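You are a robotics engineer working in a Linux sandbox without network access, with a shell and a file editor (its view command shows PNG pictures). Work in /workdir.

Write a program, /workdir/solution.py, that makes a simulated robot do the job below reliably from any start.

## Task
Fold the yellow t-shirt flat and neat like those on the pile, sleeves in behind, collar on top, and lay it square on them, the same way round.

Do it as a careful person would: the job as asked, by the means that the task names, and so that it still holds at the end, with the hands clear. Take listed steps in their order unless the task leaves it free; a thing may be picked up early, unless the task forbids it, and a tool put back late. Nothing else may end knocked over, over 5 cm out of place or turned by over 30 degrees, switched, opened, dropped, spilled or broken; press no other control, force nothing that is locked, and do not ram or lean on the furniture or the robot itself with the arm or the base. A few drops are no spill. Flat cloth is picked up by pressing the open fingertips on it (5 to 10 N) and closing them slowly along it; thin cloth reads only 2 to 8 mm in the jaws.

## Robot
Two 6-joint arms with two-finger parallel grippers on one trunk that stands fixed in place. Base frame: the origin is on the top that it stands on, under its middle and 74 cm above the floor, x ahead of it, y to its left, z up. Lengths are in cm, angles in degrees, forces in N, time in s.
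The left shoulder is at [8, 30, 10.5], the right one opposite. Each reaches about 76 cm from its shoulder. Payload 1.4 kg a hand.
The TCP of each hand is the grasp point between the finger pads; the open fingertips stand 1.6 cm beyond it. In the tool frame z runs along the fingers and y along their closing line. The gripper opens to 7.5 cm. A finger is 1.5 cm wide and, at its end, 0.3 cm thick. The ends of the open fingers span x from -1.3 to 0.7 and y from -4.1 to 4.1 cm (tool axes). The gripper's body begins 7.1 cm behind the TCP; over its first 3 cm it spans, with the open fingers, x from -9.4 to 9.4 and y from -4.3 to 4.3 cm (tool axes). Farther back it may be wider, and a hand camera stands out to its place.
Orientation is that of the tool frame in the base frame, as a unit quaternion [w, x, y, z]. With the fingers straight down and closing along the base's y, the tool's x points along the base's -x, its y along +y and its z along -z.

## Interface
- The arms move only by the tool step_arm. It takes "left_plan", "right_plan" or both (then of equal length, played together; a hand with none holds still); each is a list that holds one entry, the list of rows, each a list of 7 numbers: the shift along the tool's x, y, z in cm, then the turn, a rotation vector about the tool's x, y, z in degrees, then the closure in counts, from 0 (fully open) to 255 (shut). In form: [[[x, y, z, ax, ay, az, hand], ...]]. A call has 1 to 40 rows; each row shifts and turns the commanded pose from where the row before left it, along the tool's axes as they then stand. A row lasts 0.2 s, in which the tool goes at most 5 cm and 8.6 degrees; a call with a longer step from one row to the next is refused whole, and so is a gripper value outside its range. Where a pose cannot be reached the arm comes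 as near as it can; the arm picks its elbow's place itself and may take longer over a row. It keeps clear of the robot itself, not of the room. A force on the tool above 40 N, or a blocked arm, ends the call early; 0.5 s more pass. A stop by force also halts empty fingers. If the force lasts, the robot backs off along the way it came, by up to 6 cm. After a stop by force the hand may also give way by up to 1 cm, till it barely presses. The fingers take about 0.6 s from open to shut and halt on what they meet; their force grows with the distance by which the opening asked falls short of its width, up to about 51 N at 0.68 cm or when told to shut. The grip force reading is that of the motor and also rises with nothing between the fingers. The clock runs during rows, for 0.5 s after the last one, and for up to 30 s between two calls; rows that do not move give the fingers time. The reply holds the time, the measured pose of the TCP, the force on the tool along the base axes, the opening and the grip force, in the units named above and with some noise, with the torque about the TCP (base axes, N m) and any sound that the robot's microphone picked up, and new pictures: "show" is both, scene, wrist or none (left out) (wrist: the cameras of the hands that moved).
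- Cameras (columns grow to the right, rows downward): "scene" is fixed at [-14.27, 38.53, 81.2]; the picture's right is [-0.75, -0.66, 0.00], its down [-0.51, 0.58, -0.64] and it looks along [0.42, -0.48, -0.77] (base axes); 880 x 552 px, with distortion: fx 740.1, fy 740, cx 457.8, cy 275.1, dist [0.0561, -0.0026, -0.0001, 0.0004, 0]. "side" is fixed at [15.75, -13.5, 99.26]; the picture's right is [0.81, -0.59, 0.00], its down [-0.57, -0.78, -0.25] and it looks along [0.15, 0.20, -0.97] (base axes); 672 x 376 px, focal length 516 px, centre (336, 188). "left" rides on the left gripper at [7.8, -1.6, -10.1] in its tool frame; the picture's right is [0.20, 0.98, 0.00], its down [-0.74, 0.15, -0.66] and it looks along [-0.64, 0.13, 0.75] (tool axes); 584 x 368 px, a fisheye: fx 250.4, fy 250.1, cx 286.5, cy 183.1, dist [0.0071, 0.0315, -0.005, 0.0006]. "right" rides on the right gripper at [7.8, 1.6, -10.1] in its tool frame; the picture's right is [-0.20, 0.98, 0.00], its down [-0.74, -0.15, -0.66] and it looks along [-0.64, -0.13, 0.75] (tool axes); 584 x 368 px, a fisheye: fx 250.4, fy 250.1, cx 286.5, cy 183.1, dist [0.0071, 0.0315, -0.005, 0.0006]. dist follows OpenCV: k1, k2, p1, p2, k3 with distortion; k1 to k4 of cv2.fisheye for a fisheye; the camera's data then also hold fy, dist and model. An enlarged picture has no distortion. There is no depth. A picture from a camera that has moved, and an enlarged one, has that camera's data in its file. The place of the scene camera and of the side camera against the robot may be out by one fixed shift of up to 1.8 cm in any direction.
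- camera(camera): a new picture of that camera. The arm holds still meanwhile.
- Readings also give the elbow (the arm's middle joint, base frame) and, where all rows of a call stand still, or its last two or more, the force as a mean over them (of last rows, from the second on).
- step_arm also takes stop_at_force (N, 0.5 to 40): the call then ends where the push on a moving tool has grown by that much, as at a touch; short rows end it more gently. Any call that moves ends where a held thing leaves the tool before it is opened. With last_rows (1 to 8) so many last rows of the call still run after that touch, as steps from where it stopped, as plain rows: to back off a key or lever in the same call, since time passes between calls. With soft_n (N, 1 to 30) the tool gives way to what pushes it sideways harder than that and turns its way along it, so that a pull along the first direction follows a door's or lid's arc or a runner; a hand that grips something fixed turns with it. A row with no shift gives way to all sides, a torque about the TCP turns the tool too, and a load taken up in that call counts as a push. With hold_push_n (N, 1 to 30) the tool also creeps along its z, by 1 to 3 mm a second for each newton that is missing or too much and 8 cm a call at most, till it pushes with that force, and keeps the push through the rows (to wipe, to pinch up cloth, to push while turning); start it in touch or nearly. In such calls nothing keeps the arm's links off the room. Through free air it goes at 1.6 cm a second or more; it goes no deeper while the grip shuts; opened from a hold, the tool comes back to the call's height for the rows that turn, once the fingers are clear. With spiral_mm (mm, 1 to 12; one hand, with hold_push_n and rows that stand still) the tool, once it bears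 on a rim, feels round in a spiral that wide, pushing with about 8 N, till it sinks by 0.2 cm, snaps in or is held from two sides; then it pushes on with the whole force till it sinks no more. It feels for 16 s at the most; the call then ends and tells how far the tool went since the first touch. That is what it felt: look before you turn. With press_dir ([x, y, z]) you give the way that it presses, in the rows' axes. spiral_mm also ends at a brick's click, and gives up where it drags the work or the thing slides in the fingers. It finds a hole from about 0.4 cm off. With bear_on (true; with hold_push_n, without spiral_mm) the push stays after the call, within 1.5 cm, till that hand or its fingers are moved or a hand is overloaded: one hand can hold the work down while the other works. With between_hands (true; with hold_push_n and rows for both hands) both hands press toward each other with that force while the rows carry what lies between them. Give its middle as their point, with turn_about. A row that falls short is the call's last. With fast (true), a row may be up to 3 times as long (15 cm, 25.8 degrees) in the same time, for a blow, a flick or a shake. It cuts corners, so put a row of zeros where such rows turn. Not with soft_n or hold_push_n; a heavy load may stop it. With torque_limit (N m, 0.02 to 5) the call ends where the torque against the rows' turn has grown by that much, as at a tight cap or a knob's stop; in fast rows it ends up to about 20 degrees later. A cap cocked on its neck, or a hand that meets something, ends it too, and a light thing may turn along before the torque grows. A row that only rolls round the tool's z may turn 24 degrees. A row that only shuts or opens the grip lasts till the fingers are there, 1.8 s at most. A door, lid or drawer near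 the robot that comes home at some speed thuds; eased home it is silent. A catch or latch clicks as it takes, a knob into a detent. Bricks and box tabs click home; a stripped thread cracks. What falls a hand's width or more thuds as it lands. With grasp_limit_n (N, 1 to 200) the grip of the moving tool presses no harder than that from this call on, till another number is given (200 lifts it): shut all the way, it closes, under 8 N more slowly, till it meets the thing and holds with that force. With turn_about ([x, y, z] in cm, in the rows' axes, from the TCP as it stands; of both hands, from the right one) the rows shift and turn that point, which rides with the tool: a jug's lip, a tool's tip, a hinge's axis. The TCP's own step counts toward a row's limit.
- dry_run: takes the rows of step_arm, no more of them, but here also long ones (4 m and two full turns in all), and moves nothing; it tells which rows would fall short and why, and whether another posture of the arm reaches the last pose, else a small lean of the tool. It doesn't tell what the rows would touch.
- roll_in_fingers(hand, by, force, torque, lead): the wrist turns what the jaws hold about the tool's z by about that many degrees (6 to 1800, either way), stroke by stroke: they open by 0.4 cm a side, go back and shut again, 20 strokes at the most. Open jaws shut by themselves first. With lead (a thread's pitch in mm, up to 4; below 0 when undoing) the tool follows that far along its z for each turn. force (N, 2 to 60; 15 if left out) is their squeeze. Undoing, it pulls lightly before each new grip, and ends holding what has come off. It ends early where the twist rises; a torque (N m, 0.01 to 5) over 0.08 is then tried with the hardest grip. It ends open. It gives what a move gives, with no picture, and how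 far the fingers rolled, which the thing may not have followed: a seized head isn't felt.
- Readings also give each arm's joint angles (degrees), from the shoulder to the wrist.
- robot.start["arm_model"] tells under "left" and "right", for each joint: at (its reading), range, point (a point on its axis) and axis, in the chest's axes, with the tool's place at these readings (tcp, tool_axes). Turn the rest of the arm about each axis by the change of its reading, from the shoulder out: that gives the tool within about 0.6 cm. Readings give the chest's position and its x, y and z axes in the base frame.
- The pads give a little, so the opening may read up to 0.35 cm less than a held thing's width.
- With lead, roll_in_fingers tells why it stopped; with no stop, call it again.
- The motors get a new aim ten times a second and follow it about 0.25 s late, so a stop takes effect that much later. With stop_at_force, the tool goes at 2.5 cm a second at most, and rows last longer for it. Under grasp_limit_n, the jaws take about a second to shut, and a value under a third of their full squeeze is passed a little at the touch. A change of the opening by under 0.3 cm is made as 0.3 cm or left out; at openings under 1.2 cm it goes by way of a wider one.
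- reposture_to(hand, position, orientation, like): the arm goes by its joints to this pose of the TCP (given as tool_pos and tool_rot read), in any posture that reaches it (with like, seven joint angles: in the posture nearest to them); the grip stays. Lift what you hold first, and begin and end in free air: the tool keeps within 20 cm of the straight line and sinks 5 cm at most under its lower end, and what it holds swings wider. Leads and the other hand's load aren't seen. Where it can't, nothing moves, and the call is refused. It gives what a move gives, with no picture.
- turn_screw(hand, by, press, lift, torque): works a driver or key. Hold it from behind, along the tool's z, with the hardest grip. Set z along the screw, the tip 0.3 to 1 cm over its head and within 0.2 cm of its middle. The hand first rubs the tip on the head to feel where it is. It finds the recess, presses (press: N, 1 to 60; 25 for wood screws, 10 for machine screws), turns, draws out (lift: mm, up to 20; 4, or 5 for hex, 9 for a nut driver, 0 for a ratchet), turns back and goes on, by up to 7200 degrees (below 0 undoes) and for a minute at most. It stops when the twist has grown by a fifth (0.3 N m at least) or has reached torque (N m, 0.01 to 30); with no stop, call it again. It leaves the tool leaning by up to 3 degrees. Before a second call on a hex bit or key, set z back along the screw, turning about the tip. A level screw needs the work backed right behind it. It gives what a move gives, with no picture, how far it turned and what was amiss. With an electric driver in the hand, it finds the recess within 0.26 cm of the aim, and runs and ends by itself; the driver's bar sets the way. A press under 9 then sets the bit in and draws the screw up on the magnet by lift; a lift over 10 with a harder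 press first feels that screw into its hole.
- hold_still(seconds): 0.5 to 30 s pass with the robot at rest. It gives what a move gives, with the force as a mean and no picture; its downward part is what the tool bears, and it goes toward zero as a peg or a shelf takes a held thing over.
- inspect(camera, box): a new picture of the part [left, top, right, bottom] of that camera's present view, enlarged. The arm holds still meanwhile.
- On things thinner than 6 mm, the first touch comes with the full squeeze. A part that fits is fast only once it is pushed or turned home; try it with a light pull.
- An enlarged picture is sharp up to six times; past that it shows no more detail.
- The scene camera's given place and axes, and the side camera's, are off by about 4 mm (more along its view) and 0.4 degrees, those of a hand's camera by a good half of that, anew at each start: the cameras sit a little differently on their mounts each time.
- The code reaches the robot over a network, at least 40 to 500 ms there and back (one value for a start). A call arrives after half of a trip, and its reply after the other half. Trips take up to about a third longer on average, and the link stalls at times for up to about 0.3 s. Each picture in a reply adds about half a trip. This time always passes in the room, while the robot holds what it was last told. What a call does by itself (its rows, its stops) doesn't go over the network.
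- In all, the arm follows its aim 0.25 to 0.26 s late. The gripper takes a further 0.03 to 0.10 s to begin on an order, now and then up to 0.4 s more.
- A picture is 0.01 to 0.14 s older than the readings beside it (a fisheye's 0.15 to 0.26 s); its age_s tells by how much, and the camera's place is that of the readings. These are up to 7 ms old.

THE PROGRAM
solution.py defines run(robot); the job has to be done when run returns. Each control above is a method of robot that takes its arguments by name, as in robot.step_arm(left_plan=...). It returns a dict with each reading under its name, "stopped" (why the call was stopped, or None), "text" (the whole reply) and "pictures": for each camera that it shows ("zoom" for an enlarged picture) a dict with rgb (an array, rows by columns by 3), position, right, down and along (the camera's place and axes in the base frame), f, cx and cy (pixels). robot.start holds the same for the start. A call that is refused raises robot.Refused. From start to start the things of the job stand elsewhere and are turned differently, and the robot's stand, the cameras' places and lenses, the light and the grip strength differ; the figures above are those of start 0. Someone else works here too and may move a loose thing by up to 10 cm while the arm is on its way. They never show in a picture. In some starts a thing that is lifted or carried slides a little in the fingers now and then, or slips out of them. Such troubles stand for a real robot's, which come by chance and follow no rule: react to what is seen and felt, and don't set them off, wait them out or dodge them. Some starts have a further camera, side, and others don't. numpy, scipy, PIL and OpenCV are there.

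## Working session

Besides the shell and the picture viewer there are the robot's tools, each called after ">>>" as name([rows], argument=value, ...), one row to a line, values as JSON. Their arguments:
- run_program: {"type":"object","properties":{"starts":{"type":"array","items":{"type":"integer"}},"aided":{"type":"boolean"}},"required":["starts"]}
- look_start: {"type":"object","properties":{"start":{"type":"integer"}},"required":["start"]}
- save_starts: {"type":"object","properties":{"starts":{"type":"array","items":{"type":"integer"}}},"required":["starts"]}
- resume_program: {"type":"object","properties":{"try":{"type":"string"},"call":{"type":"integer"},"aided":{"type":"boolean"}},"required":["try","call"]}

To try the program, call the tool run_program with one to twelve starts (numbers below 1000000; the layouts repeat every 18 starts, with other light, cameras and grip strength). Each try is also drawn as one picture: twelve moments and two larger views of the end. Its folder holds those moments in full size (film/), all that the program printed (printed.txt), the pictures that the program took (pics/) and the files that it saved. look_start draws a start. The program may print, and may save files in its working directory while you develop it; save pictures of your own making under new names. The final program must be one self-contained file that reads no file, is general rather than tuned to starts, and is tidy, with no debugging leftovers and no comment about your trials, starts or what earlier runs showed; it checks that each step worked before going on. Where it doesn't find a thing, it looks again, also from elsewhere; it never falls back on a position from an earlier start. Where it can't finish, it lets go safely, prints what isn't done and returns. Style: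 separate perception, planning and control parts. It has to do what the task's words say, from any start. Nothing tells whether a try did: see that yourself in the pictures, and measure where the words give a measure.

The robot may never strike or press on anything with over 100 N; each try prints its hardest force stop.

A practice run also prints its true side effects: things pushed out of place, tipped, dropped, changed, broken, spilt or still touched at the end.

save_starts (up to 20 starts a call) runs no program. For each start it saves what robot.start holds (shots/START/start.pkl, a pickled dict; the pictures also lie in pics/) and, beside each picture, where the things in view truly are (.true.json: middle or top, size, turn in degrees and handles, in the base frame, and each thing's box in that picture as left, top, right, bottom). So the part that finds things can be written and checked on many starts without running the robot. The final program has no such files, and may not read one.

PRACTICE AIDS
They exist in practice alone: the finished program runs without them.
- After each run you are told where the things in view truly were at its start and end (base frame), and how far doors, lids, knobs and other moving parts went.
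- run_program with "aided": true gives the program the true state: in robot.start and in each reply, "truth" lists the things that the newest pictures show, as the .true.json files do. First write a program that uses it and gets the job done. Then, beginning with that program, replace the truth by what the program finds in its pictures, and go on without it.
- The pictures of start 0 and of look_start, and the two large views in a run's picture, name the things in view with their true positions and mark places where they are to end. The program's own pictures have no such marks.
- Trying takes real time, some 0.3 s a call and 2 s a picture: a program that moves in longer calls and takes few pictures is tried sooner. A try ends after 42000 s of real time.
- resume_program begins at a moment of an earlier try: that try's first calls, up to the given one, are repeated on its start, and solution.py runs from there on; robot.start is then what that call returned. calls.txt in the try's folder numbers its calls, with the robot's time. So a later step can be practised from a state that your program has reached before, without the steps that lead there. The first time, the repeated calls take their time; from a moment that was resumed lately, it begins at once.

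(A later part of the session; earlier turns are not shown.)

```bash
cd /workdir && cat src/c_plan.py
```

```text
# ======================================================================================
# Planning
# ======================================================================================

REAR_LIMIT = -19.0
PACKET_LENGTH = 22.0  # The shirt is folded to this length; it grows a little as it is turned over.
SCOOP_DEPTH = 5.6
MOST_TURN = 90.0
MOST_CREASES = 11.0


@dataclass(frozen=True)
class Aim:
    """A hand's goal: fingertip place, turn about the vertical, lean of the fingers toward x and y, and opening."""
    pos: np.ndarray
    yaw: float = 0.0
    lean: tuple = (0.0, 0.0)
    gap: float = 0.0

    @staticmethod
    def of(vector):
        return Aim(vector[:3], vector[3], tuple(vector[4:6]), vector[6])

    def vector(self):
        return np.r_[self.pos, self.yaw, self.lean, self.gap]

    def to(self, pos=None, **changes):
        return replace(self, pos=np.array(self.pos if pos is None else pos, float), **changes)

    def raised(self, by, **changes):
        return self.to(self.pos + by * UP, **changes)

    def carried(self, pivot, place, turn):
        """The shut hand, moved along with a point of the table plane to a new place and turned about it."""
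        return Aim(place + at_height(turned(self.pos[:2] - pivot, turn), 0.0), self.yaw + turn, tuple(turned(self.lean, turn)))


@dataclass(frozen=True)
class Leg:
    """A stretch of motion to these aims; with swing it goes round the arms' feet instead of straight."""
    aims: dict
    speed: float = 45.0
    seconds: float = 0.2
    swing: bool = False


@dataclass(frozen=True)
class Grasp:
    """A pinch on the cloth: its middle, the direction of the closing line, and the opening to begin with."""
    point: np.ndarray
    closing: float
    gap: float


def leaning(lean):
    lean = np.radians(lean)
    axis = np.stack([lean[..., 1], -lean[..., 0], 0 * lean[..., 0]], -1)
    return Rotation.from_rotvec(axis.reshape(-1, 3)).as_matrix().reshape(axis.shape + (3,))


def orientation(yaws, leans):
    return leaning(leans) @ Rotation.from_rotvec(yaws[:, None] * UP, degrees=True).as_matrix() @ FINGERS_DOWN


def orient(chain, aims, tilts=np.arange(0.0, 150.0, 1.5)):
    """Tool orientations for aim vectors, tilted outward as far as the arm's reach demands; the tilt is inf if none will do."""
    rots = leaning(unit(aims[:, :2] - chain.foot)[:, None] * tilts[:, None]) @ orientation(aims[:, 3], aims[:, 4:6])[:, None]
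    slack = chain.slack(aims[:, None, :3], rots)
    best, rows = np.argmax(np.minimum(slack, 4.0) - 0.06 * tilts, axis=1), np.arange(len(aims))
    return rots[rows, best], np.where(slack[rows, best] > 1, tilts[best], np.inf)


def aim_at(chain, pos, rot, gap):
    """The aim with this fingertip place and tool orientation."""
    lean = unit(rot[:2, 2]) * np.degrees(np.arccos(np.clip(-rot[2, 2], -1, 1)))
    yaw = angle_of((leaning(lean).T @ rot @ FINGERS_DOWN)[:2, 0])
    return Aim(pos, chain.bearing(pos) + wrapped(yaw - chain.bearing(pos)), tuple(lean), gap)


def between(chain, start, end, shares, swing):
    """Aim vectors at these shares of the way, which runs straight or, with swing, round the arm's foot."""
    aims = start + shares[:, None] * (end - start)
    if swing:
        ends = np.array([start[:2], end[:2]])
        radius = np.interp(shares, (0, 1), length(ends - chain.foot))
        aims[:, :2] = chain.foot + radius[:, None] * heading(np.interp(shares, (0, 1), chain.bearing(ends)))
    return aims


def nearer_hand(place):
    return "left" if place[1] > 0 else "right"


def off_the_foot(chain, place, radius):
    """The place, moved forward if need be to lie this far from the arm's foot."""
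    least = chain.foot[0] + np.sqrt(max(radius ** 2 - (place[1] - chain.foot[1]) ** 2, 0))
    return np.array([least, *place[1:]]) if length(place[:2] - chain.foot) < radius else place


class Site:
    """The table top, the part of it where the fingers can work, and the lane between its side edge and the pile.

    reach is how far ahead the arms may go: out over the front edge, unless the top is so deep that it may end at a wall."""

    def __init__(self, edges, pile=None):
        self.pile, (self.front, right, left) = pile, edges
        x, y = GRID[..., 0], GRID[..., 1]
        self.table = (x < self.front) & (y > right) & (y < left)
        self.taken = pile.outside(GRID) < 3.0 if pile else np.zeros_like(self.table)
        stand = (length(GRID[..., None, :] - POSTS[:, :2]) < POSTS[:, 3] + 6.5).any(-1)
        self.free = grown(self.table & ~stand & ~self.taken, -0.75)
        others = y[self.taken & (x > PLATE_X[1])]
        self.lane = np.max(np.r_[others[others < 0] + 3, right, -32]), np.min(np.r_[others[others > 0] - 3, left, 32])
        self.reach = self.front + 12 if self.front < 52.4 else self.front - 3
        self.centre = np.array([min(self.front, 48.0) - 16, self.middle(46)])

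    def middle(self, span):
        """The y nearest to straight ahead at which something this wide fits into the lane."""
        low, high = self.lane[0] + span / 2, self.lane[1] - span / 2
        return np.clip(0, low, high) if low < high else (low + high) / 2

    def open_side(self):
        """The sign of y, in the pile's frame, on its side toward the middle of the table."""
        return 1 if self.pile.local(self.centre)[1] > 0 else -1

    def has_room(self, packet):
        """Whether a packet can lie so, clear of pile and stand and with at most its corners beyond the table's edge."""
        rim = packet.place(packet.rim())
        return (self.pile.outside(rim).min() > 0.5 and rim[:, 0].max() < self.front + 4.5 and plate_gap(rim).min() > -0.8
                and (length(rim[:, None] - POSTS[:, :2]) > POSTS[:, 3] - 1.8).all() and packet.outside(POSTS).min() > 0)


class Postures:
    """Picks turns and leans of the hands that the arms can take without meeting the stand or each other."""

    def __init__(self, chains, site):
        self.chains, self.site = chains, site
        self.ease = dict.fromkeys(HANDS, 0.0)

    def _judge(self, hand, aims, tilts, margin=1.5):
        """The cost of each aim vector (inf where it cannot be taken with this margin to the robot) and the arm's balls there."""
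        chain = self.chains[hand]
        rots, tilt = orient(chain, aims, tilts)
        balls = chain.balls(aims[:, :3], rots, aims[:, 6])
        inside = (balls[..., 0] - chain.radii > REAR_LIMIT) & (balls[..., 0] + chain.radii < self.site.reach)
        ground = 0.5 + (PILE_HEIGHT + 0.5) * on_grid(self.site.taken, np.nan_to_num(balls))
        inside[:, FINGER_BALLS:] &= (balls[..., 2] - chain.radii > ground)[:, FINGER_BALLS:]
        room, roll = chain.clearance(balls), abs(aims[:, 3] - chain.bearing(aims))
        cost = 0.3 * tilt + 6 * np.maximum(4 - room, 0) + 0.5 * np.maximum(roll - 95, 0)
        return np.where((room > margin) & (roll < 150) & inside.all(-1), cost, np.inf), balls

    def _gap(self, left, right):
        radii = self.chains["left"].radii
        return (length(left[..., :, None, :] - right[..., None, :, :]) - radii - radii[:, None]).min((-2, -1))

    def strains(self, hand, aims, exact=False, margin=1.5):
        """The cost of each of these aims; with exact, no tilt for the sake of reach is allowed."""
        return self._judge(hand, np.array([aim.vector() for aim in aims]), np.arange(0.0, 1 if exact else 61, 3), margin)[0]

    def strain(self, hand, aims, exact=False):
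        return self.strains(hand, aims, exact).max()

    def facing(self, hand, place, yaw):
        """This yaw, give or take full turns, as the wrist takes it at that place."""
        bearing = self.chains[hand].bearing(place)
        return bearing + wrapped(yaw - bearing)

    def pressing(self, hand, aim):
        """The aim, so far under the surface that the soft arm presses on it with a few newtons."""
        return aim.raised(self.ease[hand] - min(0.35 + (length(aim.pos[:2] - self.chains[hand].foot) / 35) ** 2, 2.0))

    def splayed(self, aims, twists=(0,)):
        """The cost and the aims of two hands, leant toward each other and twisted just so far that their bodies keep clear."""
        line, options = unit(aims["left"].pos - aims["right"].pos)[:2], {}
        lean, twist = grid_of(np.arange(-12, 43, 3), twists).T
        for hand, aim in aims.items():
            rows = np.tile(aim.vector(), (len(lean), 1))
            rows[:, 3:6] += np.c_[twist, -SIDE[hand] * lean[:, None] * line]
            options[hand] = self._shortlist(hand, rows, 0.15 * abs(lean) + 0.003 * lean ** 2 + 0.5 * abs(twist), np.arange(0.0, 50, 3))
        cost, best = self._cheapest(options, 2.5)
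        return cost, best or aims

    def _ways(self, hand, start, end):
        """The best few ways by one stop between two aim vectors: their costs, stops, and the arm's balls along them."""
        chain, shares, stops, detours = self.chains[hand], np.arange(1, 7) / 6, [], []
        for travelled, rolled, wider in itertools.product((0.5, 0.15, 0.85), (0.5, 0.0, 1.0), (0, 5, -5, 10, -10)):
            stop = between(chain, start, end, np.array([travelled]), True)[0]
            stop[:2] += wider * unit(stop[:2] - chain.foot)
            stop[2] = max(stop[2], min(max(start[2], end[2]), 13.0))
            stop[3:6] = start[3:6] + rolled * (end - start)[3:6]
            stops.append(stop)
            detours.append(abs(wider) + 10 * abs(travelled - 0.5) + 10 * abs(rolled - 0.5))
        aims = np.array([[between(chain, start, stop, shares, True), between(chain, stop, end, shares, True)] for stop in stops])
        strain, balls = self._judge(hand, aims.reshape(-1, len(start)), np.arange(0.0, 120, 6))
        cost = np.minimum(strain, 150).reshape(len(stops), -1).sum(1) / 3 + detours
        order = np.argsort(cost)[:14]
        return cost[order], np.array(stops)[order], balls.reshape(len(stops), -1, *balls.shape[1:])[order]

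    def route(self, starts, ends):
        """Two legs through free air from the aims of both hands to the new aims of one or both."""
        costs, stops, balls = zip(*(self._ways(hand, starts[hand].vector(), ends.get(hand, starts[hand]).vector()) for hand in HANDS))
        crowding = np.nan_to_num(np.maximum(2.5 - self._gap(balls[0][:, None], balls[1]), 0)).sum(-1)
        picks = np.unravel_index(np.argmin(costs[0][:, None] + costs[1] + 20 * crowding), crowding.shape)
        middle = {hand: Aim.of(rows[i]) for hand, rows, i in zip(HANDS, stops, picks) if hand in ends}
        return [Leg(middle, 60, swing=True), Leg(ends, 60, swing=True)]

    def _shortlist(self, hand, aims, cost, tilts):
        strain, balls = self._judge(hand, aims, tilts)
        cost = cost + strain
        order = np.argsort(cost)[:min(150, np.isfinite(cost).sum())]
        return aims[order], cost[order], balls[order]

    def _cheapest(self, options, room=2.2):
        """The total cost and the aims of the best options that keep clear of each other; (inf, None) if there are none."""
        if any(len(cost) == 0 for _, cost, _ in options.values()):
            return np.inf, None
        picks = dict.fromkeys(options, 0)
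        if len(options) == 2:
            (_, left_cost, left), (_, right_cost, right) = (options[hand] for hand in HANDS)
            best = np.inf
            for i in range(len(left)):
                if left_cost[i] + right_cost[0] >= best:
                    break
                clear = np.flatnonzero(self._gap(left[i], right) > room)
                if len(clear) and left_cost[i] + right_cost[clear[0]] < best:
                    best, picks = left_cost[i] + right_cost[clear[0]], {"left": i, "right": clear[0]}
            if best == np.inf:
                return np.inf, None
        return (sum(options[hand][1][i] for hand, i in picks.items()),
                {hand: Aim.of(options[hand][0][i]) for hand, i in picks.items()})

    def for_pinch(self, grasps, turn=0.0, twist_cost=1.0):
        """Aims with both fingertips level on the table, leaving the wrists room to turn the cloth afterwards."""
        options = {}
        for hand, grasp in grasps.items():
            twist, lean = grid_of(np.arange(-180, 180, 10), np.arange(-45, 61, 7.5)).T
            yaw = self.facing(hand, grasp.point, grasp.closing - 90 + twist)
            aims = np.tile(Aim(at_height(grasp.point, 0.0), gap=grasp.gap).vector(), (len(yaw), 1))
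            aims[:, 3], aims[:, 4:6] = yaw, heading(yaw) * lean[:, None]
            tips = np.array([grasp.point + side * (grasp.gap / 2 + 0.3) * heading(yaw + 90) for side in (1, -1)])
            cost = twist_cost * abs(wrapped(twist, 180)) + 0.3 * abs(lean) + 0.015 * lean ** 2 + sum(60 * ~on_grid(self.site.table, tip) for tip in tips)
            cost = np.where((on_grid(self.site.taken, tips) | (plate_gap(tips) < 2.0)).any(0), np.inf, cost)
            cost = cost + 0.1 * abs(yaw + turn + 20 * SIDE[hand])
            options[hand] = self._shortlist(hand, aims, cost, np.zeros(1))
        return self._cheapest(options, 5.0)

    def share(self, grasps):
        """Gives one or two grasps to the hands that take them best. Returns their aims, or None."""
        results = []
        for hands in (HANDS, HANDS[::-1]):
            given = dict(zip(hands, grasps))
            turn = wrapped(90 - angle_of(given["left"].point - given["right"].point)) if len(given) == 2 else 0.0
            cost, aims = self.for_pinch(given, turn) if abs(turn) < 115 else (np.inf, None)
            results.append((cost + 0.5 * abs(turn) - 0.3 * sum(SIDE[h] * g.point[1] for h, g in given.items()), aims))
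        return min(results, key=lambda result: result[0])[1]

    def near(self, wishes):
        """The free aims nearest to these; a place too near the stand is moved forward."""
        for forward in range(0, 12, 2):
            options = {}
            for hand, wish in wishes.items():
                change = grid_of(np.arange(-135, 136, 15), *2 * [np.arange(-30, 31, 15)])
                aims = np.tile(wish.vector(), (len(change), 1))
                aims[:, :3] = off_the_foot(self.chains[hand], wish.pos, 11.0 if wish.pos[2] < 5 else 14.0) + [forward, 0, 0]
                aims[:, 3:6] += change
                cost = abs(change[:, 0]) + 1.2 * length(change[:, 1:])
                options[hand] = self._shortlist(hand, aims, cost, np.arange(0.0, 150.0, 6.0))
            aims = self._cheapest(options)[1]
            if aims:
                return aims
        return wishes

    def abreast(self, span, spare, yaws, x, z):
        """Both hands at this x and z, so far apart across the table, and with so much to spare in the lane."""
        middle = self.site.middle(span + spare)
        return self.near({hand: Aim(np.array([x, middle + SIDE[hand] * span / 2, z]), yaws[hand]) for hand in HANDS})

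    def lookout(self, cameras, slab):
        """The aim from which the nearer hand's camera (a view in the tool's frame) best shows this slab from above."""
        hand = nearer_hand(slab.middle())
        camera = cameras[hand]
        poses = grid_of(self.chains[hand].bearing(slab.middle()) + np.arange(-105, 106, 15), *2 * [np.arange(-45, 46, 15)])
< truncated lines 284-437 >
...sum(1).mean()
    point = inner[np.argmin(length(inner - middle - turned(pull, -90) * moment / (pull @ pull + 0.1)))]
    start, end = at_height(point, 0.6), at_height(moved.place(point - middle), 0.6)
    options = [(hand, Aim(start, yaw, gap=FULL_GAP), Aim(end, yaw + 1.08 * turn, gap=FULL_GAP))
               for hand in HANDS for yaw in postures.chains[hand].bearing(start) + np.arange(-105, 106, 15)]
    costs = [postures.strain(hand, aims, exact=True) + 0.3 * length(start[:2] - postures.chains[hand].foot)
             + 0.1 * abs(wrapped(aims[0].yaw - packet.angle, 180)) for hand, *aims in options]
    hand, *aims = options[np.argmin(costs)]
    return [{hand: aim} for aim in aims] if min(costs) < np.inf else None


def plan_slide(postures, frame, goal, lead):
    """Both hands' aims before and after they slide the shirt at full length from one frame to another; or None.

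    They press so far from its middle line, on the side that goes ahead, since cloth can be pulled but not pushed."""
    middle = np.array([SHIRT_LENGTH / 2, 0])
    side = np.sign(frame.local(goal.place(middle))[1])
    for reach in (13.5, 11.5, 9.5):
        spots = {hand: middle + [-far_side(frame) * SIDE[hand] * reach, side * lead] for hand in HANDS}
        costs, aims = zip(*(postures.splayed({hand: Aim(at_height(where.place(spot), 0.6), wrapped(where.angle + 90, 180), gap=FULL_GAP)
                                              for hand, spot in spots.items()}) for where in (frame, goal)))
        if max(costs) < 15:
            return aims
    return None


@dataclass
class Flip:
    """How both hands take an edge of the shirt and lay it over.

    ends are the hands' last places in the shirt's frame, way is their direction on the table,
    and still marks the part of the rim that stays lying."""
    aims: dict
    ends: dict
    way: np.ndarray
    height: float
    slant: float
    still: np.ndarray

    def drag(self):
        """How far the inner fingers draw the shirt along as they close."""
        return -0.42 * np.mean([aim.gap for aim in self.aims.values()]) * self.way

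    def course(self, postures, frame):
        """The cost and the stops of the hands' arcs over a shirt that lies in this frame.

        In the last two they open and brush on over the edge, so that it lies down flat."""
        runs = {hand: frame.place(self.ends[hand]) - aim.pos[:2] for hand, aim in self.aims.items()}
        costs, stops = zip(*(postures.splayed({
            hand: Aim(at_height(aim.pos[:2] + share * runs[hand] + beyond * self.way, self.height + rise * min(length(runs[hand]), 21.0)),
                      aim.yaw, tuple(aim.lean - leant * self.slant * self.way), 2.5 * (beyond > 0))
            for hand, aim in self.aims.items()}, range(-24, 25, 12))
            for share, beyond, rise, leant in ((0.25, 0, 0.29, 0), (0.57, 0, 0.36, 0.2), (0.83, 0, 0.23, 0.6), (1, 0, 0, 1), (1, 1, 0.01, 0.8), (1, 6, 0, 0))))
        return sum(costs), stops


def near_side_flaw(outline, match):
    """The worst fault of the near side's fold, as a multiple of what is allowed."""
    (top, bottom), bulge = folded_edge(outline, match, -far_side(match))
    log("NOTE near", top.round(1), bottom.round(1), bulge.round(1))  # dev
    return max(abs(top - FOLDED_WIDTH / 2) / 1.6, abs(bottom - FOLDED_WIDTH / 2) / 2.0, abs(top - bottom) / 2.5, bulge / 1.3)


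def far_side_flaw(match):
    """How much of the rim that should lie open is out of place, as a multiple of what is allowed."""
    return (1 - match.fit[far_side(match) * OPEN.points[:, 1] > -6].mean()) / 0.25


def place_for_side_flip(match, site):
    """Where the shirt has to lie for the fingers to find room on the table at its far sleeve; None if they do as it is."""
    side, limit = far_side(match), min(site.front - 1.3, site.reach - 6.5, 48.7)
    tip = np.array(SLEEVE_TIP) * [1, side]
    if match.place(tip)[0] < limit:
        return None
    angle = -side * 86.0
    return Frame(np.array([limit - 1.2 - turned(tip, angle)[0], site.middle(40) - 2 * side - turned(OPEN.middle, angle)[1]]), angle)


def side_flip_grasps(outline, match):
    """Pinches across the tip of the far sleeve and the far side seam, at the hem."""
    side = far_side(match)
    inward, local = -side * heading(match.angle + 90), match.local(outline.rim) * [1, side]
    unfit = 50 * (outline.normals @ inward > -0.5)
    corner = local[np.argmax(local @ [0.6, 0.8])]
    tip, seam = (outline.rim[np.argmin(length(local - wanted) + unfit)] for wanted in ((SLEEVE_TIP[0], 30.0), corner - (2.0, 0.0)))
    return [Grasp(tip + 1.3 * inward, angle_of(inward), 4.6), edge_grasp(seam, inward, 3.0)]


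def plan_side_flip(postures, outline, match):
    """The flip of the far side about a line that runs parallel to the near fold, or None."""
    side, aims = far_side(match), postures.share(side_flip_grasps(outline, match))
    if aims is None:
        return None
    ends, near = {}, folded_edge(outline, match, -side)[0]
    for hand, aim in aims.items():
        x, y = match.local(aim.pos) * [1, side]
        fold = FOLDED_WIDTH - np.interp(x, (0, SHIRT_LENGTH), near) + 0.5 * (near[0] - FOLDED_WIDTH / 2)
        ends[hand] = x, side * (2 * fold - y + aim.gap / 2)
    slant = np.clip(3 * (match.place(list(ends.values()))[:, 0].min() - 10), 0, 25)
    return Flip(aims, ends, -side * heading(match.angle + 90), 1.6, slant, side * match.local(outline.rim)[:, 1] < 6)


def plan_hem_flip(postures, outline, strip):
    """The flip of a strip's hem onto its shoulders, or None where the two arms have no room for it."""
    side, way, depth = far_side(strip), -heading(strip.angle), 3.2
    across = {hand: -SIDE[hand] * (strip.width / 2 - 2.6) for hand in HANDS}
    grasps = {hand: edge_grasp(strip.place([strip.length + strip.skew * y / strip.width, y]), way, depth) for hand, y in across.items()}
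    cost, aims = postures.splayed({hand: Aim(at_height(grasp.point, 0.0), wrapped(strip.angle + side * 90), gap=grasp.gap)
                                   for hand, grasp in grasps.items()})
    ends = {hand: (2 * PACKET_LENGTH - strip.length + depth + 1.8, y) for hand, y in across.items()}
    flip = Flip(aims, ends, way, 2.5, 0.0, strip.local(outline.rim)[:, 0] < 26)
    return flip if cost < 25 and flip.course(postures, Frame(strip.origin + flip.drag(), strip.angle))[0] < 135 else None


def place_for_hem_flip(postures, outline, strip):
    """Where the strip has to lie for that flip, or None."""
    sign = -far_side(strip)
    for dx, dy, turn in sorted(itertools.product((0, -2, 2), (0, -2, 2, 4, 6, 8), (0, -6, 8)), key=lambda d: length(np.array(d) * [1, 1, 0.3])):
        goal = strip.moved([29 + dx, sign * (dy - 4)], sign * (112 + turn))
        if not postures.site.taken[goal.outside(GRID) < -1].any() and plan_hem_flip(postures, outline, goal):
            return goal
    return None


@dataclass
class Turnover:
    """How a hand takes the face-down packet beside the pile by its outer side and turns it over onto the pile like a page.

    way is the direction of that turn (the sign of y in the pile's frame) and roll tells which finger goes under the packet.
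    The fingers point ahead by slant and toward its folded end by skew, and it lies by offset farther that way than the pile."""
    postures: Postures
    pile: Slab
    hand: str
    way: int
    roll: int
    slant: float
    skew: float
    offset: float

    def _aim(self, slab, x, y, z, slant, gap=0.0, tilt=0.0):
        """An aim at x along and y across from a slab's middle, with the fingers slanting ahead and tilted along it."""
        along, ahead = at_height(heading(slab.angle + np.array([0, 90 * self.way])), 0.0)
        (upright, forward), (square, aside) = heading(slant), heading(self.skew + tilt)
        fingers = aside * along + square * (forward * ahead - upright * UP)
        closing = self.roll * (upright * ahead + forward * UP)
        return aim_at(self.postures.chains[self.hand], at_height(slab.middle(), z) + x * along + y * ahead,
                      np.stack([np.cross(closing, fingers), closing, fingers], -1), gap)

    def _eased(self, stops, aheads=(0,), tilts=(0,), ahead_cost=3.0, margin=1.5):
        """The mean cost and the aims of stops about the pile's middle, each moved ahead, steepened or tilted as the arm needs."""
        changes, costs, aims = grid_of([0], aheads, [0], np.arange(-20, 61, 5), [0], tilts), [], []
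        for stop in stops:
            options = [self._aim(self.pile, *option) for option in np.pad(stop, (0, 6 - len(stop))) + changes]
            cost = self.postures.strains(self.hand, options, stop[2] < 8, margin) + abs(changes) @ [0, ahead_cost, 0, 0.15, 0, 1.0]
            costs.append(cost.min())
            aims.append(options[np.argmin(cost)])
        return np.mean(costs), aims

    def _stand(self, packet, x, y, slide):
        """The cost and the aims with which the hand stands the packet up and draws it so far along the pile's side.

        Its lower edge trails, so the hand goes over the mark and comes back. Past the arm's foot it has to stand upright."""
        first, way = (x, y + 3, 6.0, 22), np.sign(slide)
        footprint = replace(packet, width=7.0).moved(self.pile.place([self.pile.length / 2, self.way * -14.3]), self.pile.angle)
        if self.postures.site.has_room(footprint):
            over = np.clip(0.3 * slide, -2, 2)
            return self._eased([first, (x, -17.0, 9.2, 10), (x + slide + over, -16.5, 9.4, 10, 0, np.clip(slide, -10, 10)),
                                (x + slide + over / 2, -13.0, 11.2, -5), (x + slide + over / 2, -8.5, 11.6, -20)], range(5))
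        z, over, tilt = VARIANT
        along = [(x + share * (slide + over * way), -14.0, z, 0, 0, tilt * way) for share in (0.2, 0.4, 0.6, 0.8, 1.0)]
        return self._eased([first, (x, -15.5, 10.5, 0), *along, (x + slide + way, -13.0, z, 0), (x + slide + way, -8.5, 11.6, -20)],
                           np.arange(0, 4.5, 0.75), (0, 10 * way), ahead_cost=12.0, margin=0.0)

    def berth(self, packet):
        """Where the packet has to lie."""
        apart = (self.pile.width + packet.width) / 2 + min(1.8 + 0.1 * abs(self.offset), 2.8)
        return packet.moved(self.pile.place([self.pile.length / 2 + self.offset, -self.way * apart]), self.pile.angle)

    def scoop(self, packet):
        """The aims with a fingertip on the table beside the packet, with that finger under it, and with the hand shut."""
        def aim(depth, z, gap):
            ahead, up = gap / 2 * heading(self.slant)
            x = (1.5 + 0.25 * (depth - SCOOP_DEPTH)) * np.tan(np.radians(self.skew)) - 1.0
            return self._aim(packet, x, depth + ahead - packet.width / 2, z + up, self.slant, gap)

        return [aim(-2.5, 0.0, FULL_GAP), aim(SCOOP_DEPTH, 0.0, FULL_GAP), aim(SCOOP_DEPTH, 2.0, 0.0)]

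    def arc(self, packet, trim=(0.0, 0.0), up=0.0):
        """The cost and the aims with which the hand stands the packet up beside the pile, lays it over, and leaves.

        The packet is to land by trim (in the pile's frame) from where it would otherwise; the fingers stay higher by up."""
        x, y = self.pile.local(self.scoop(packet)[-1].pos) * [1, self.way] - [self.pile.length / 2, 0]
        slide = self.pile.length / 2 + trim[0] - self.pile.local(packet.middle())[0]
        end = np.array([x + slide, packet.width / 2 - SCOOP_DEPTH - 0.6 + self.way * trim[1]])
        off = np.array([-np.tan(np.radians(self.skew)), 1.0])
        lay = [(end[0], -3.5, 10.4, -35), (*end - [0, 3], 7.8 + up, -50), (*end, 6.1 + up, -60)]
        leave = [(*end + 1.5 * off, 6.7 + up, -60, 3.0), (*end + 9 * off, 6.9 + up, -60, 3.0), (*end + 9 * off, 13.0, -30, 3.0)]
        costs, aims = zip(self._stand(packet, x, y, slide), self._eased(lay + leave, tilts=(0, -10, 10)))
        return max(costs), aims[0], aims[1][:len(lay)], aims[1][len(lay):]

    def cost(self, packet):
        berth = self.berth(packet)
        strain = self.postures.strain(self.hand, self.scoop(berth), exact=True) if self.postures.site.has_room(berth) else np.inf
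        return 0.4 * strain + 45 - self.slant + 0.3 * abs(self.skew) + 4 * abs(self.offset)


def plan_turnover(postures, pile):
    """The best turnover of a packet of the pile's size, or None."""
    plans = [Turnover(postures, pile, nearer_hand(pile.middle()), -postures.site.open_side(), *choice)
             for choice in itertools.product((1, -1), (45, 40, 35, 30), range(-40, 41, 10), np.arange(-24, 25, 1.5))]
    costs = np.array([plan.cost(pile) for plan in plans])
    best = np.argsort(costs)[:40]
    costs = costs[best] + [3 * plans[i].arc(plans[i].berth(pile))[0] for i in best]
    return plans[best[np.argmin(costs)]] if costs.min() < np.inf else None


def plan_strokes(postures, creases, earlier):
    """Aims with which the fingertips brush twice across the shirt on the pile, toward the side by which it was held.

    Each round is lower than the earlier ones, and so more likely to drag the shirt: there are none unless the creases call for it."""
    pile, way = postures.site.pile, -postures.site.open_side()
    hand, held, z = nearer_hand(pile.middle()), way * pile.local(GRID)[..., 1] > -1, 7.1 - 0.33 * earlier
    if earlier > 3 or area_of(creases & held) < 3 + 2 * earlier or area_of(creases & ~held) > MOST_CREASES:
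        return []
    yaw = postures.facing(hand, pile.middle(), pile.angle + 90 * way)
    return [postures.near({hand: Aim(at_height(pile.place([x, way * y]), height), yaw, gap=4.5)})
            for x in (6.0, 15.5) for y, height in ((0, 12.5), (0, z + 0.4), (12, z), (12, 12.5))]


def laid_flaw(plan, outline, creases, laid, pile):
    """The worst fault of the shirt on the pile, as a multiple of what is allowed."""
    faults = [*pile.edge_errors(outline.rim), laid.length - pile.length, laid.width - pile.width, uncovered(plan, outline),
              laid.overhang, 1 - laid.fill, laid.collar, wrapped(laid.angle - pile.angle), area_of(creases)]
    return (np.abs(faults) / (6 * [2.5] + [2.8, 1.5, 0.12, 2.8, 10.0, MOST_CREASES])).max() if print_area(outline, laid) > 8 else np.inf


def plan_carry(postures, packet, goal):
    """The placing nearest to the goal to which a hand can slide the packet straight, and its aims for that (None if there is none)."""
    turn = wrapped(goal.angle - packet.angle)
    for shift in sorted(grid_of(*2 * [np.arange(-30, 31, 3)]), key=length):
        way = [packet.moved(packet.middle() + share * (goal.middle() + shift - packet.middle()),
                            packet.angle + share * np.clip(turn, -MOST_TURN, MOST_TURN)) for share in np.linspace(1, 0.2, 7)]
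        stages = length(shift) >= min(abs(turn) // 30 * 3, 9) and all(map(postures.site.has_room, way)) and plan_shove(postures, packet, way[0])
        if stages:
            return way[0], stages
    return goal, plan_shove(postures, packet, goal)
```

```bash
cd /workdir && cat src/a_model.py
```

```text
"""Spread out the yellow t-shirt, fold it like those on the pile and lay it on them.

Lengths are in cm and angles in degrees, in the robot's base frame. The file has four parts:
models (robot, cameras, shirt), perception, planning and control.
"""
import itertools
from copy import copy
from dataclasses import dataclass, replace
from functools import partial

import cv2
import numpy as np
from scipy import ndimage, optimize
from scipy.spatial import cKDTree
from scipy.spatial.transform import Rotation

# ======================================================================================
# Models
# ======================================================================================

HANDS = ("left", "right")
SIDE = {"left": 1, "right": -1}
UP = np.array([0.0, 0.0, 1.0])
FINGERS_DOWN = np.diag([-1.0, 1.0, -1.0])
TIP_IN_TOOL = np.array([-0.3, 0.0, 1.6])
FULL_GAP = 7.5
SHUT_FINGERS = np.array([[x, side * y, z] for side in (1, -1) for x, y, z in
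                         ((1.0, 0.6, 1.9), (-1.6, 0.6, 1.9), (1.8, 3.3, -4.5), (-5.0, 3.3, -4.5), (-6.0, 4.8, -7.5), (2.0, 4.8, -10.5))])

# Upright parts of the stand (x, y, height, radius), and the plates under the arms.
POSTS = np.array([[0, 0, 3, 5.8], [0, 0, 70, 2.5], [6, 30, 10, 6.0], [6, -30, 10, 6.0]])
POLE_LEAN = 0.16
PLATE_X, PLATE_Y = (2.4, 9.6), (20.0, 40.0)

# Balls (x, y, z, radius) that enclose the left hand's fingers, body and camera, in the tool frame.
FINGER_BALLS = 4
HAND_BALLS = np.array([[-0.3, 2.5, -0.5, 1.8], [-0.3, -2.5, -0.5, 1.8], [-2.5, 3, -5.2, 2.8], [-2.5, -3, -5.2, 2.8],
                       [-4.4, 2.8, -8.4, 3.6], [-4.4, -2.8, -8.4, 3.6], [-4.4, 0, -13, 3.4],
                       [2.5, -0.9, -11.6, 1.6], [8.8, -1.7, -11.4, 2.2]])


def length(v):
    return np.linalg.norm(v, axis=-1)


def unit(v):
    return np.asarray(v, float) / np.maximum(length(v), 1e-9)[..., None]


def angle_of(v):
    return np.degrees(np.arctan2(v[..., 1], v[..., 0]))


def heading(angle):
    return np.stack([np.cos(np.radians(angle)), np.sin(np.radians(angle))], -1)


def wrapped(angle, period=360.0):
    return (angle + period / 2) % period - period / 2


def turned(points, angle):
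    """Plane points turned about the origin."""
    points = np.asarray(points, float)
    return points[..., :1] * heading(angle) + points[..., 1:2] * heading(angle + 90)


def at_height(points, z):
    points = np.asarray(points, float)[..., :2]
    return np.concatenate([points, np.full_like(points[..., :1], z)], -1)


def grid_of(*axes):
    """All combinations of these values, one to a row."""
    return np.stack(np.meshgrid(*axes), -1).reshape(-1, len(axes))


def matrix_of(quaternion):
    return Rotation.from_quat(np.roll(quaternion, -1)).as_matrix()


def plate_gap(points):
    """How far points of the table plane lie from the plates under the arms; negative on them."""
    plate = np.array([PLATE_X, PLATE_Y])
    beyond = abs(np.stack([points[..., 0], abs(points[..., 1])], -1) - plate.mean(1)) - np.ptp(plate, axis=1) / 2
    return length(np.maximum(beyond, 0)) + np.minimum(beyond.max(-1), 0)


def resampled(line, step):
    """Points at even steps along a polyline."""
    line = np.asarray(line, float)
    run = np.r_[0, np.cumsum(length(np.diff(line, axis=0)))]
    count = max(int(round(run[-1] / step)), 2)
    stops = (np.arange(count) + 0.5) * run[-1] / count
    return np.stack([np.interp(stops, run, column) for column in line.T], -1)


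class Chain:
    """Closed-form kinematics and rough shape of one arm. Poses are given at the fingertips."""

    def __init__(self, hand, model, chest):
        live = [i for i, axis in enumerate(model["axis"]) if np.any(axis)]
        point, axis = np.array(model["point"])[live] + chest, unit(np.array(model["axis"])[live])
        tool = Rotation.from_matrix(np.array(model["tool_axes"]).T).as_matrix()
        tip = np.array(model["tcp"]) + chest + tool @ TIP_IN_TOOL
        wrist = point[5] + axis[5] * ((point[4] - point[5]) @ axis[5])
        self.range = np.array(model["range"])[live]
        self.foot = point[0, :2]
        self.shoulder = length((point[1] - point[0])[:2]), point[1, 2]
        self.links = length(np.diff([*point[1:4], wrist], axis=0))
        self.wrist_in_tool = tool.T @ (wrist - tip)
        self.hand_balls = HAND_BALLS[:, :3] * [1, SIDE[hand], 1] - TIP_IN_TOOL
        self.radii = np.r_[HAND_BALLS[:, 3], 3.8, 4.0, 4.4, 3.8, 3.8, 4.4, 5.5, 3.8, 3.8, 3.8, 4.2]
        self.sign = np.sign([axis[0, 2], 1, 1, 1, np.cross(axis[4], tool[:, 2]) @ axis[3], -axis[5] @ tool[:, 2]])
        self.zero = np.array(model["at"])[live] - self._solve(tip, tool)[0]

    def _solve(self, tip, rot):
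        """Joint angles and the places of the joints from wrist to shoulder; NaN where out of reach."""
        wrist = tip + rot @ self.wrist_in_tool
        flat = wrist[..., :2] - self.foot
        out = at_height(unit(flat), 0.0)
        along = rot[..., 2]
        pitch = np.arctan2((along * out).sum(-1), along[..., 2]) % (2 * np.pi)
        swing = np.arcsin(np.clip(along[..., 1] * out[..., 0] - along[..., 0] * out[..., 1], -1, 1))

        def ray(tilt):
            return out * np.sin(tilt)[..., None] + UP * np.cos(tilt)[..., None]

        hinge = ray(pitch + np.pi / 2)
        roll = np.arctan2((rot[..., 1] * hinge).sum(-1), (rot[..., 0] * hinge).sum(-1))
        a, b, c = self.links
        r = length(flat) - self.shoulder[0] - c * np.sin(pitch)
        z = wrist[..., 2] - self.shoulder[1] - c * np.cos(pitch)
        with np.errstate(invalid="ignore"):
            elbow = np.arccos((r * r + z * z - a * a - b * b) / (2 * a * b))
        upper = np.arctan2(r, z) - np.arctan2(b * np.sin(elbow), a + b * np.cos(elbow))
        angles = np.stack([np.arctan2(flat[..., 1], flat[..., 0]), upper, elbow, pitch - upper - elbow, swing, roll], -1)
        shoulder = at_height(self.foot, self.shoulder[1]) + self.shoulder[0] * out
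        places = wrist, wrist - 5.5 * hinge, wrist - c * ray(pitch), shoulder + a * ray(upper), shoulder
        return np.degrees(angles) * self.sign, places, ray(upper + elbow - np.pi / 2)

    def slack(self, tip, rot):
        """Degrees left to the nearest joint limit; negative where a pose is out of reach."""
        angles = self._solve(tip, rot)[0]
        room = np.minimum(angles + self.zero - self.range[:, 0], self.range[:, 1] - angles - self.zero).min(-1)
        return np.nan_to_num(np.minimum(room, (angles[..., 2] - 14) / 3), nan=-99.0)

    def balls(self, tip, rot, gap=FULL_GAP):
        """Centres of the balls that enclose hand and arm."""
        _, (wrist, motor, end, elbow, shoulder), crest = self._solve(tip, rot)
        links = (end, elbow + 5 * crest), (elbow, shoulder)
        arm = [wrist, motor] + [a + share * (b - a) for a, b in links for share in (0, 0.25, 0.5, 0.75)] + [shoulder]
        inward = np.sign(self.hand_balls) * [0, 1, 0] * (np.arange(len(HAND_BALLS)) < FINGER_BALLS)[:, None]
        closed = np.minimum((FULL_GAP - np.asarray(gap)) / 2, 2.3)[..., None, None]
        hand = tip[..., None, :] + (self.hand_balls - closed * inward) @ np.swapaxes(rot, -1, -2)
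        return np.concatenate([hand, np.stack(arm, -2)], -2)

    def clearance(self, balls):
        """Least gap of hand and forearm to the stand, and of the hand to its own upper arm."""
        hand, free = len(HAND_BALLS), len(self.radii) - 4
        offset = balls[..., :free, None, :] - POSTS[:, :3]
        offset[..., 2] = np.maximum(offset[..., 2], 0)
        stand = length(offset) - POSTS[:, 3] - self.radii[:free, None]
        own = length(balls[..., :hand, None, :] - balls[..., None, free:, :]) - self.radii[:hand, None] - self.radii[free:]
        return np.minimum(stand.min((-2, -1)), own.min((-2, -1)))

    def bearing(self, point):
        return angle_of(np.asarray(point, float)[..., :2] - self.foot)


class View:
    """One picture with its camera."""

    def __init__(self, picture, shift=0.0):
        self.rgb = picture["rgb"]
        self.pos = np.array(picture["position"], float) + shift
        self.axes = np.array([picture["right"], picture["down"], picture["along"]], float)
        self.focal = np.array([picture["f"], picture.get("fy", picture["f"])], float)
        self.centre = np.array([picture["cx"], picture["cy"]], float)
        self.dist = np.array(picture.get("dist", np.zeros(5)), float)
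        self.fisheye = picture.get("model") == "fisheye"
        self.clear = np.ones(self.rgb.shape[:2], np.float32)

    def block(self, corners):
        """Marks as hidden what lies behind the solid with these corners."""
        pixels = self.project(corners, np.pi / 2)
        cv2.fillConvexPoly(self.clear, cv2.convexHull(np.rint(pixels).astype(np.int32)), 0)

    def moved(self, pivot, rot, place):
        """The same picture, with its camera turned about a point and carried along with it to a new place."""
        view = copy(self)
        view.pos, view.axes = place + rot @ (self.pos - pivot), self.axes @ rot.T
        return view

    def corrected(self, change):
        """The same picture, with a rotation vector and a shift added to its camera's pose."""
        return self.moved(self.pos, Rotation.from_rotvec(change[:3], degrees=True).as_matrix(), self.pos + change[3:])

    def project(self, points, widest=1.0):
        """Pixels of points in space; far outside the picture for points out of view."""
        d = (np.asarray(points, float) - self.pos) @ self.axes.T
        k = self.dist
        if self.fisheye:
            r = np.maximum(length(d[..., :2]), 1e-9)
            a = np.arctan2(r, d[..., 2])
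            a2 = a * a
            xy = d[..., :2] * (a * (1 + a2 * (k[0] + a2 * (k[1] + a2 * (k[2] + a2 * k[3])))) / r)[..., None]
            ahead = a < widest
        else:
            x, y = np.moveaxis(d[..., :2] / np.maximum(d[..., 2:], 1), -1, 0)
            r2 = np.minimum(x * x + y * y, 4)
            s = 1 + r2 * (k[0] + r2 * (k[1] + r2 * k[4]))
            xy = np.stack([x * s + 2 * k[2] * x * y + k[3] * (r2 + 2 * x * x),
                           y * s + k[2] * (r2 + 2 * y * y) + 2 * k[3] * x * y], -1)
            ahead = d[..., 2] > 1
        return np.where(ahead[..., None], xy * self.focal + self.centre, -1e4)

    def on_plane(self, pixels, z):
        """Where the rays through these pixels meet the level plane at height z."""
        pixels = np.asarray(pixels, float)
        camera = np.array([[self.focal[0], 0, self.centre[0]], [0, self.focal[1], self.centre[1]], [0, 0, 1]])
        undistort = cv2.fisheye.undistortPoints if self.fisheye else cv2.undistortPoints
        rays = at_height(undistort(pixels.reshape(-1, 1, 2), camera, self.dist).reshape(pixels.shape), 1.0) @ self.axes
        return (self.pos + rays * (z - self.pos[2]) / np.minimum(rays[..., 2:], -1e-3))[..., :2]


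class Pattern:
    """The rim of a shirt: x runs from the collar down its length, y across from the middle."""

    def __init__(self, half, dip):
        """Takes the edges of one half, from the lower end up to the neck, and the depth of the neckline."""
        mirrored = [np.array(edge[::-1]) * [1, -1] for edge in half[::-1]]
        end = [mirrored[-1][-1], half[0][0]]
        neck = [NECK, (0.8 * dip, 2.8), (dip, 0.0), (0.8 * dip, -2.8), mirrored[0][0]]
        edges = [resampled(edge, 1.0) for edge in [end, *half, neck, *mirrored]]
        self.middle = np.array([half[0][0][0] / 2, 0.0])
        self.points = np.concatenate(edges)
        self.normals = np.concatenate([turned(unit(np.gradient(edge, axis=0)), -90) for edge in edges])
        self.edge = np.concatenate([np.full(len(edge), i) for i, edge in enumerate(edges)])
        self.corners = np.flatnonzero(self.edge != np.roll(self.edge, 1))
        self.tree = cKDTree(self.points)

    def outside(self, points):
        """How far points lie outside the rim; negative inside it."""
        nearest = self.tree.query(points)[1]
        return ((points - self.points[nearest]) * self.normals[nearest]).sum(-1)


SHIRT_LENGTH, FOLDED_LENGTH, FOLDED_WIDTH = 43.2, 22.9, 18.9
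PILE_HEIGHT, PILE_RIM_HEIGHT, PACKET_RIM_HEIGHT = 4.2, 2.8, 1.6
NECK, SLEEVE_TIP, CUFF_END, ARMPIT, HEM = (0.0, 5.1), (11.0, 25.1), (19.1, 19.7), (17.6, 16.2), (SHIRT_LENGTH, 16.2)
PRINT = np.array([17.0, 0.0])
OPEN = Pattern([[HEM, ARMPIT], [ARMPIT, CUFF_END], [CUFF_END, SLEEVE_TIP], [SLEEVE_TIP, (4.4, 13.5), (1.7, 6.9), NECK]], 1.2)
FOLDED = Pattern([[(FOLDED_LENGTH, FOLDED_WIDTH / 2), (1.8, FOLDED_WIDTH / 2)], [(1.8, FOLDED_WIDTH / 2), NECK]], 0.0)
```

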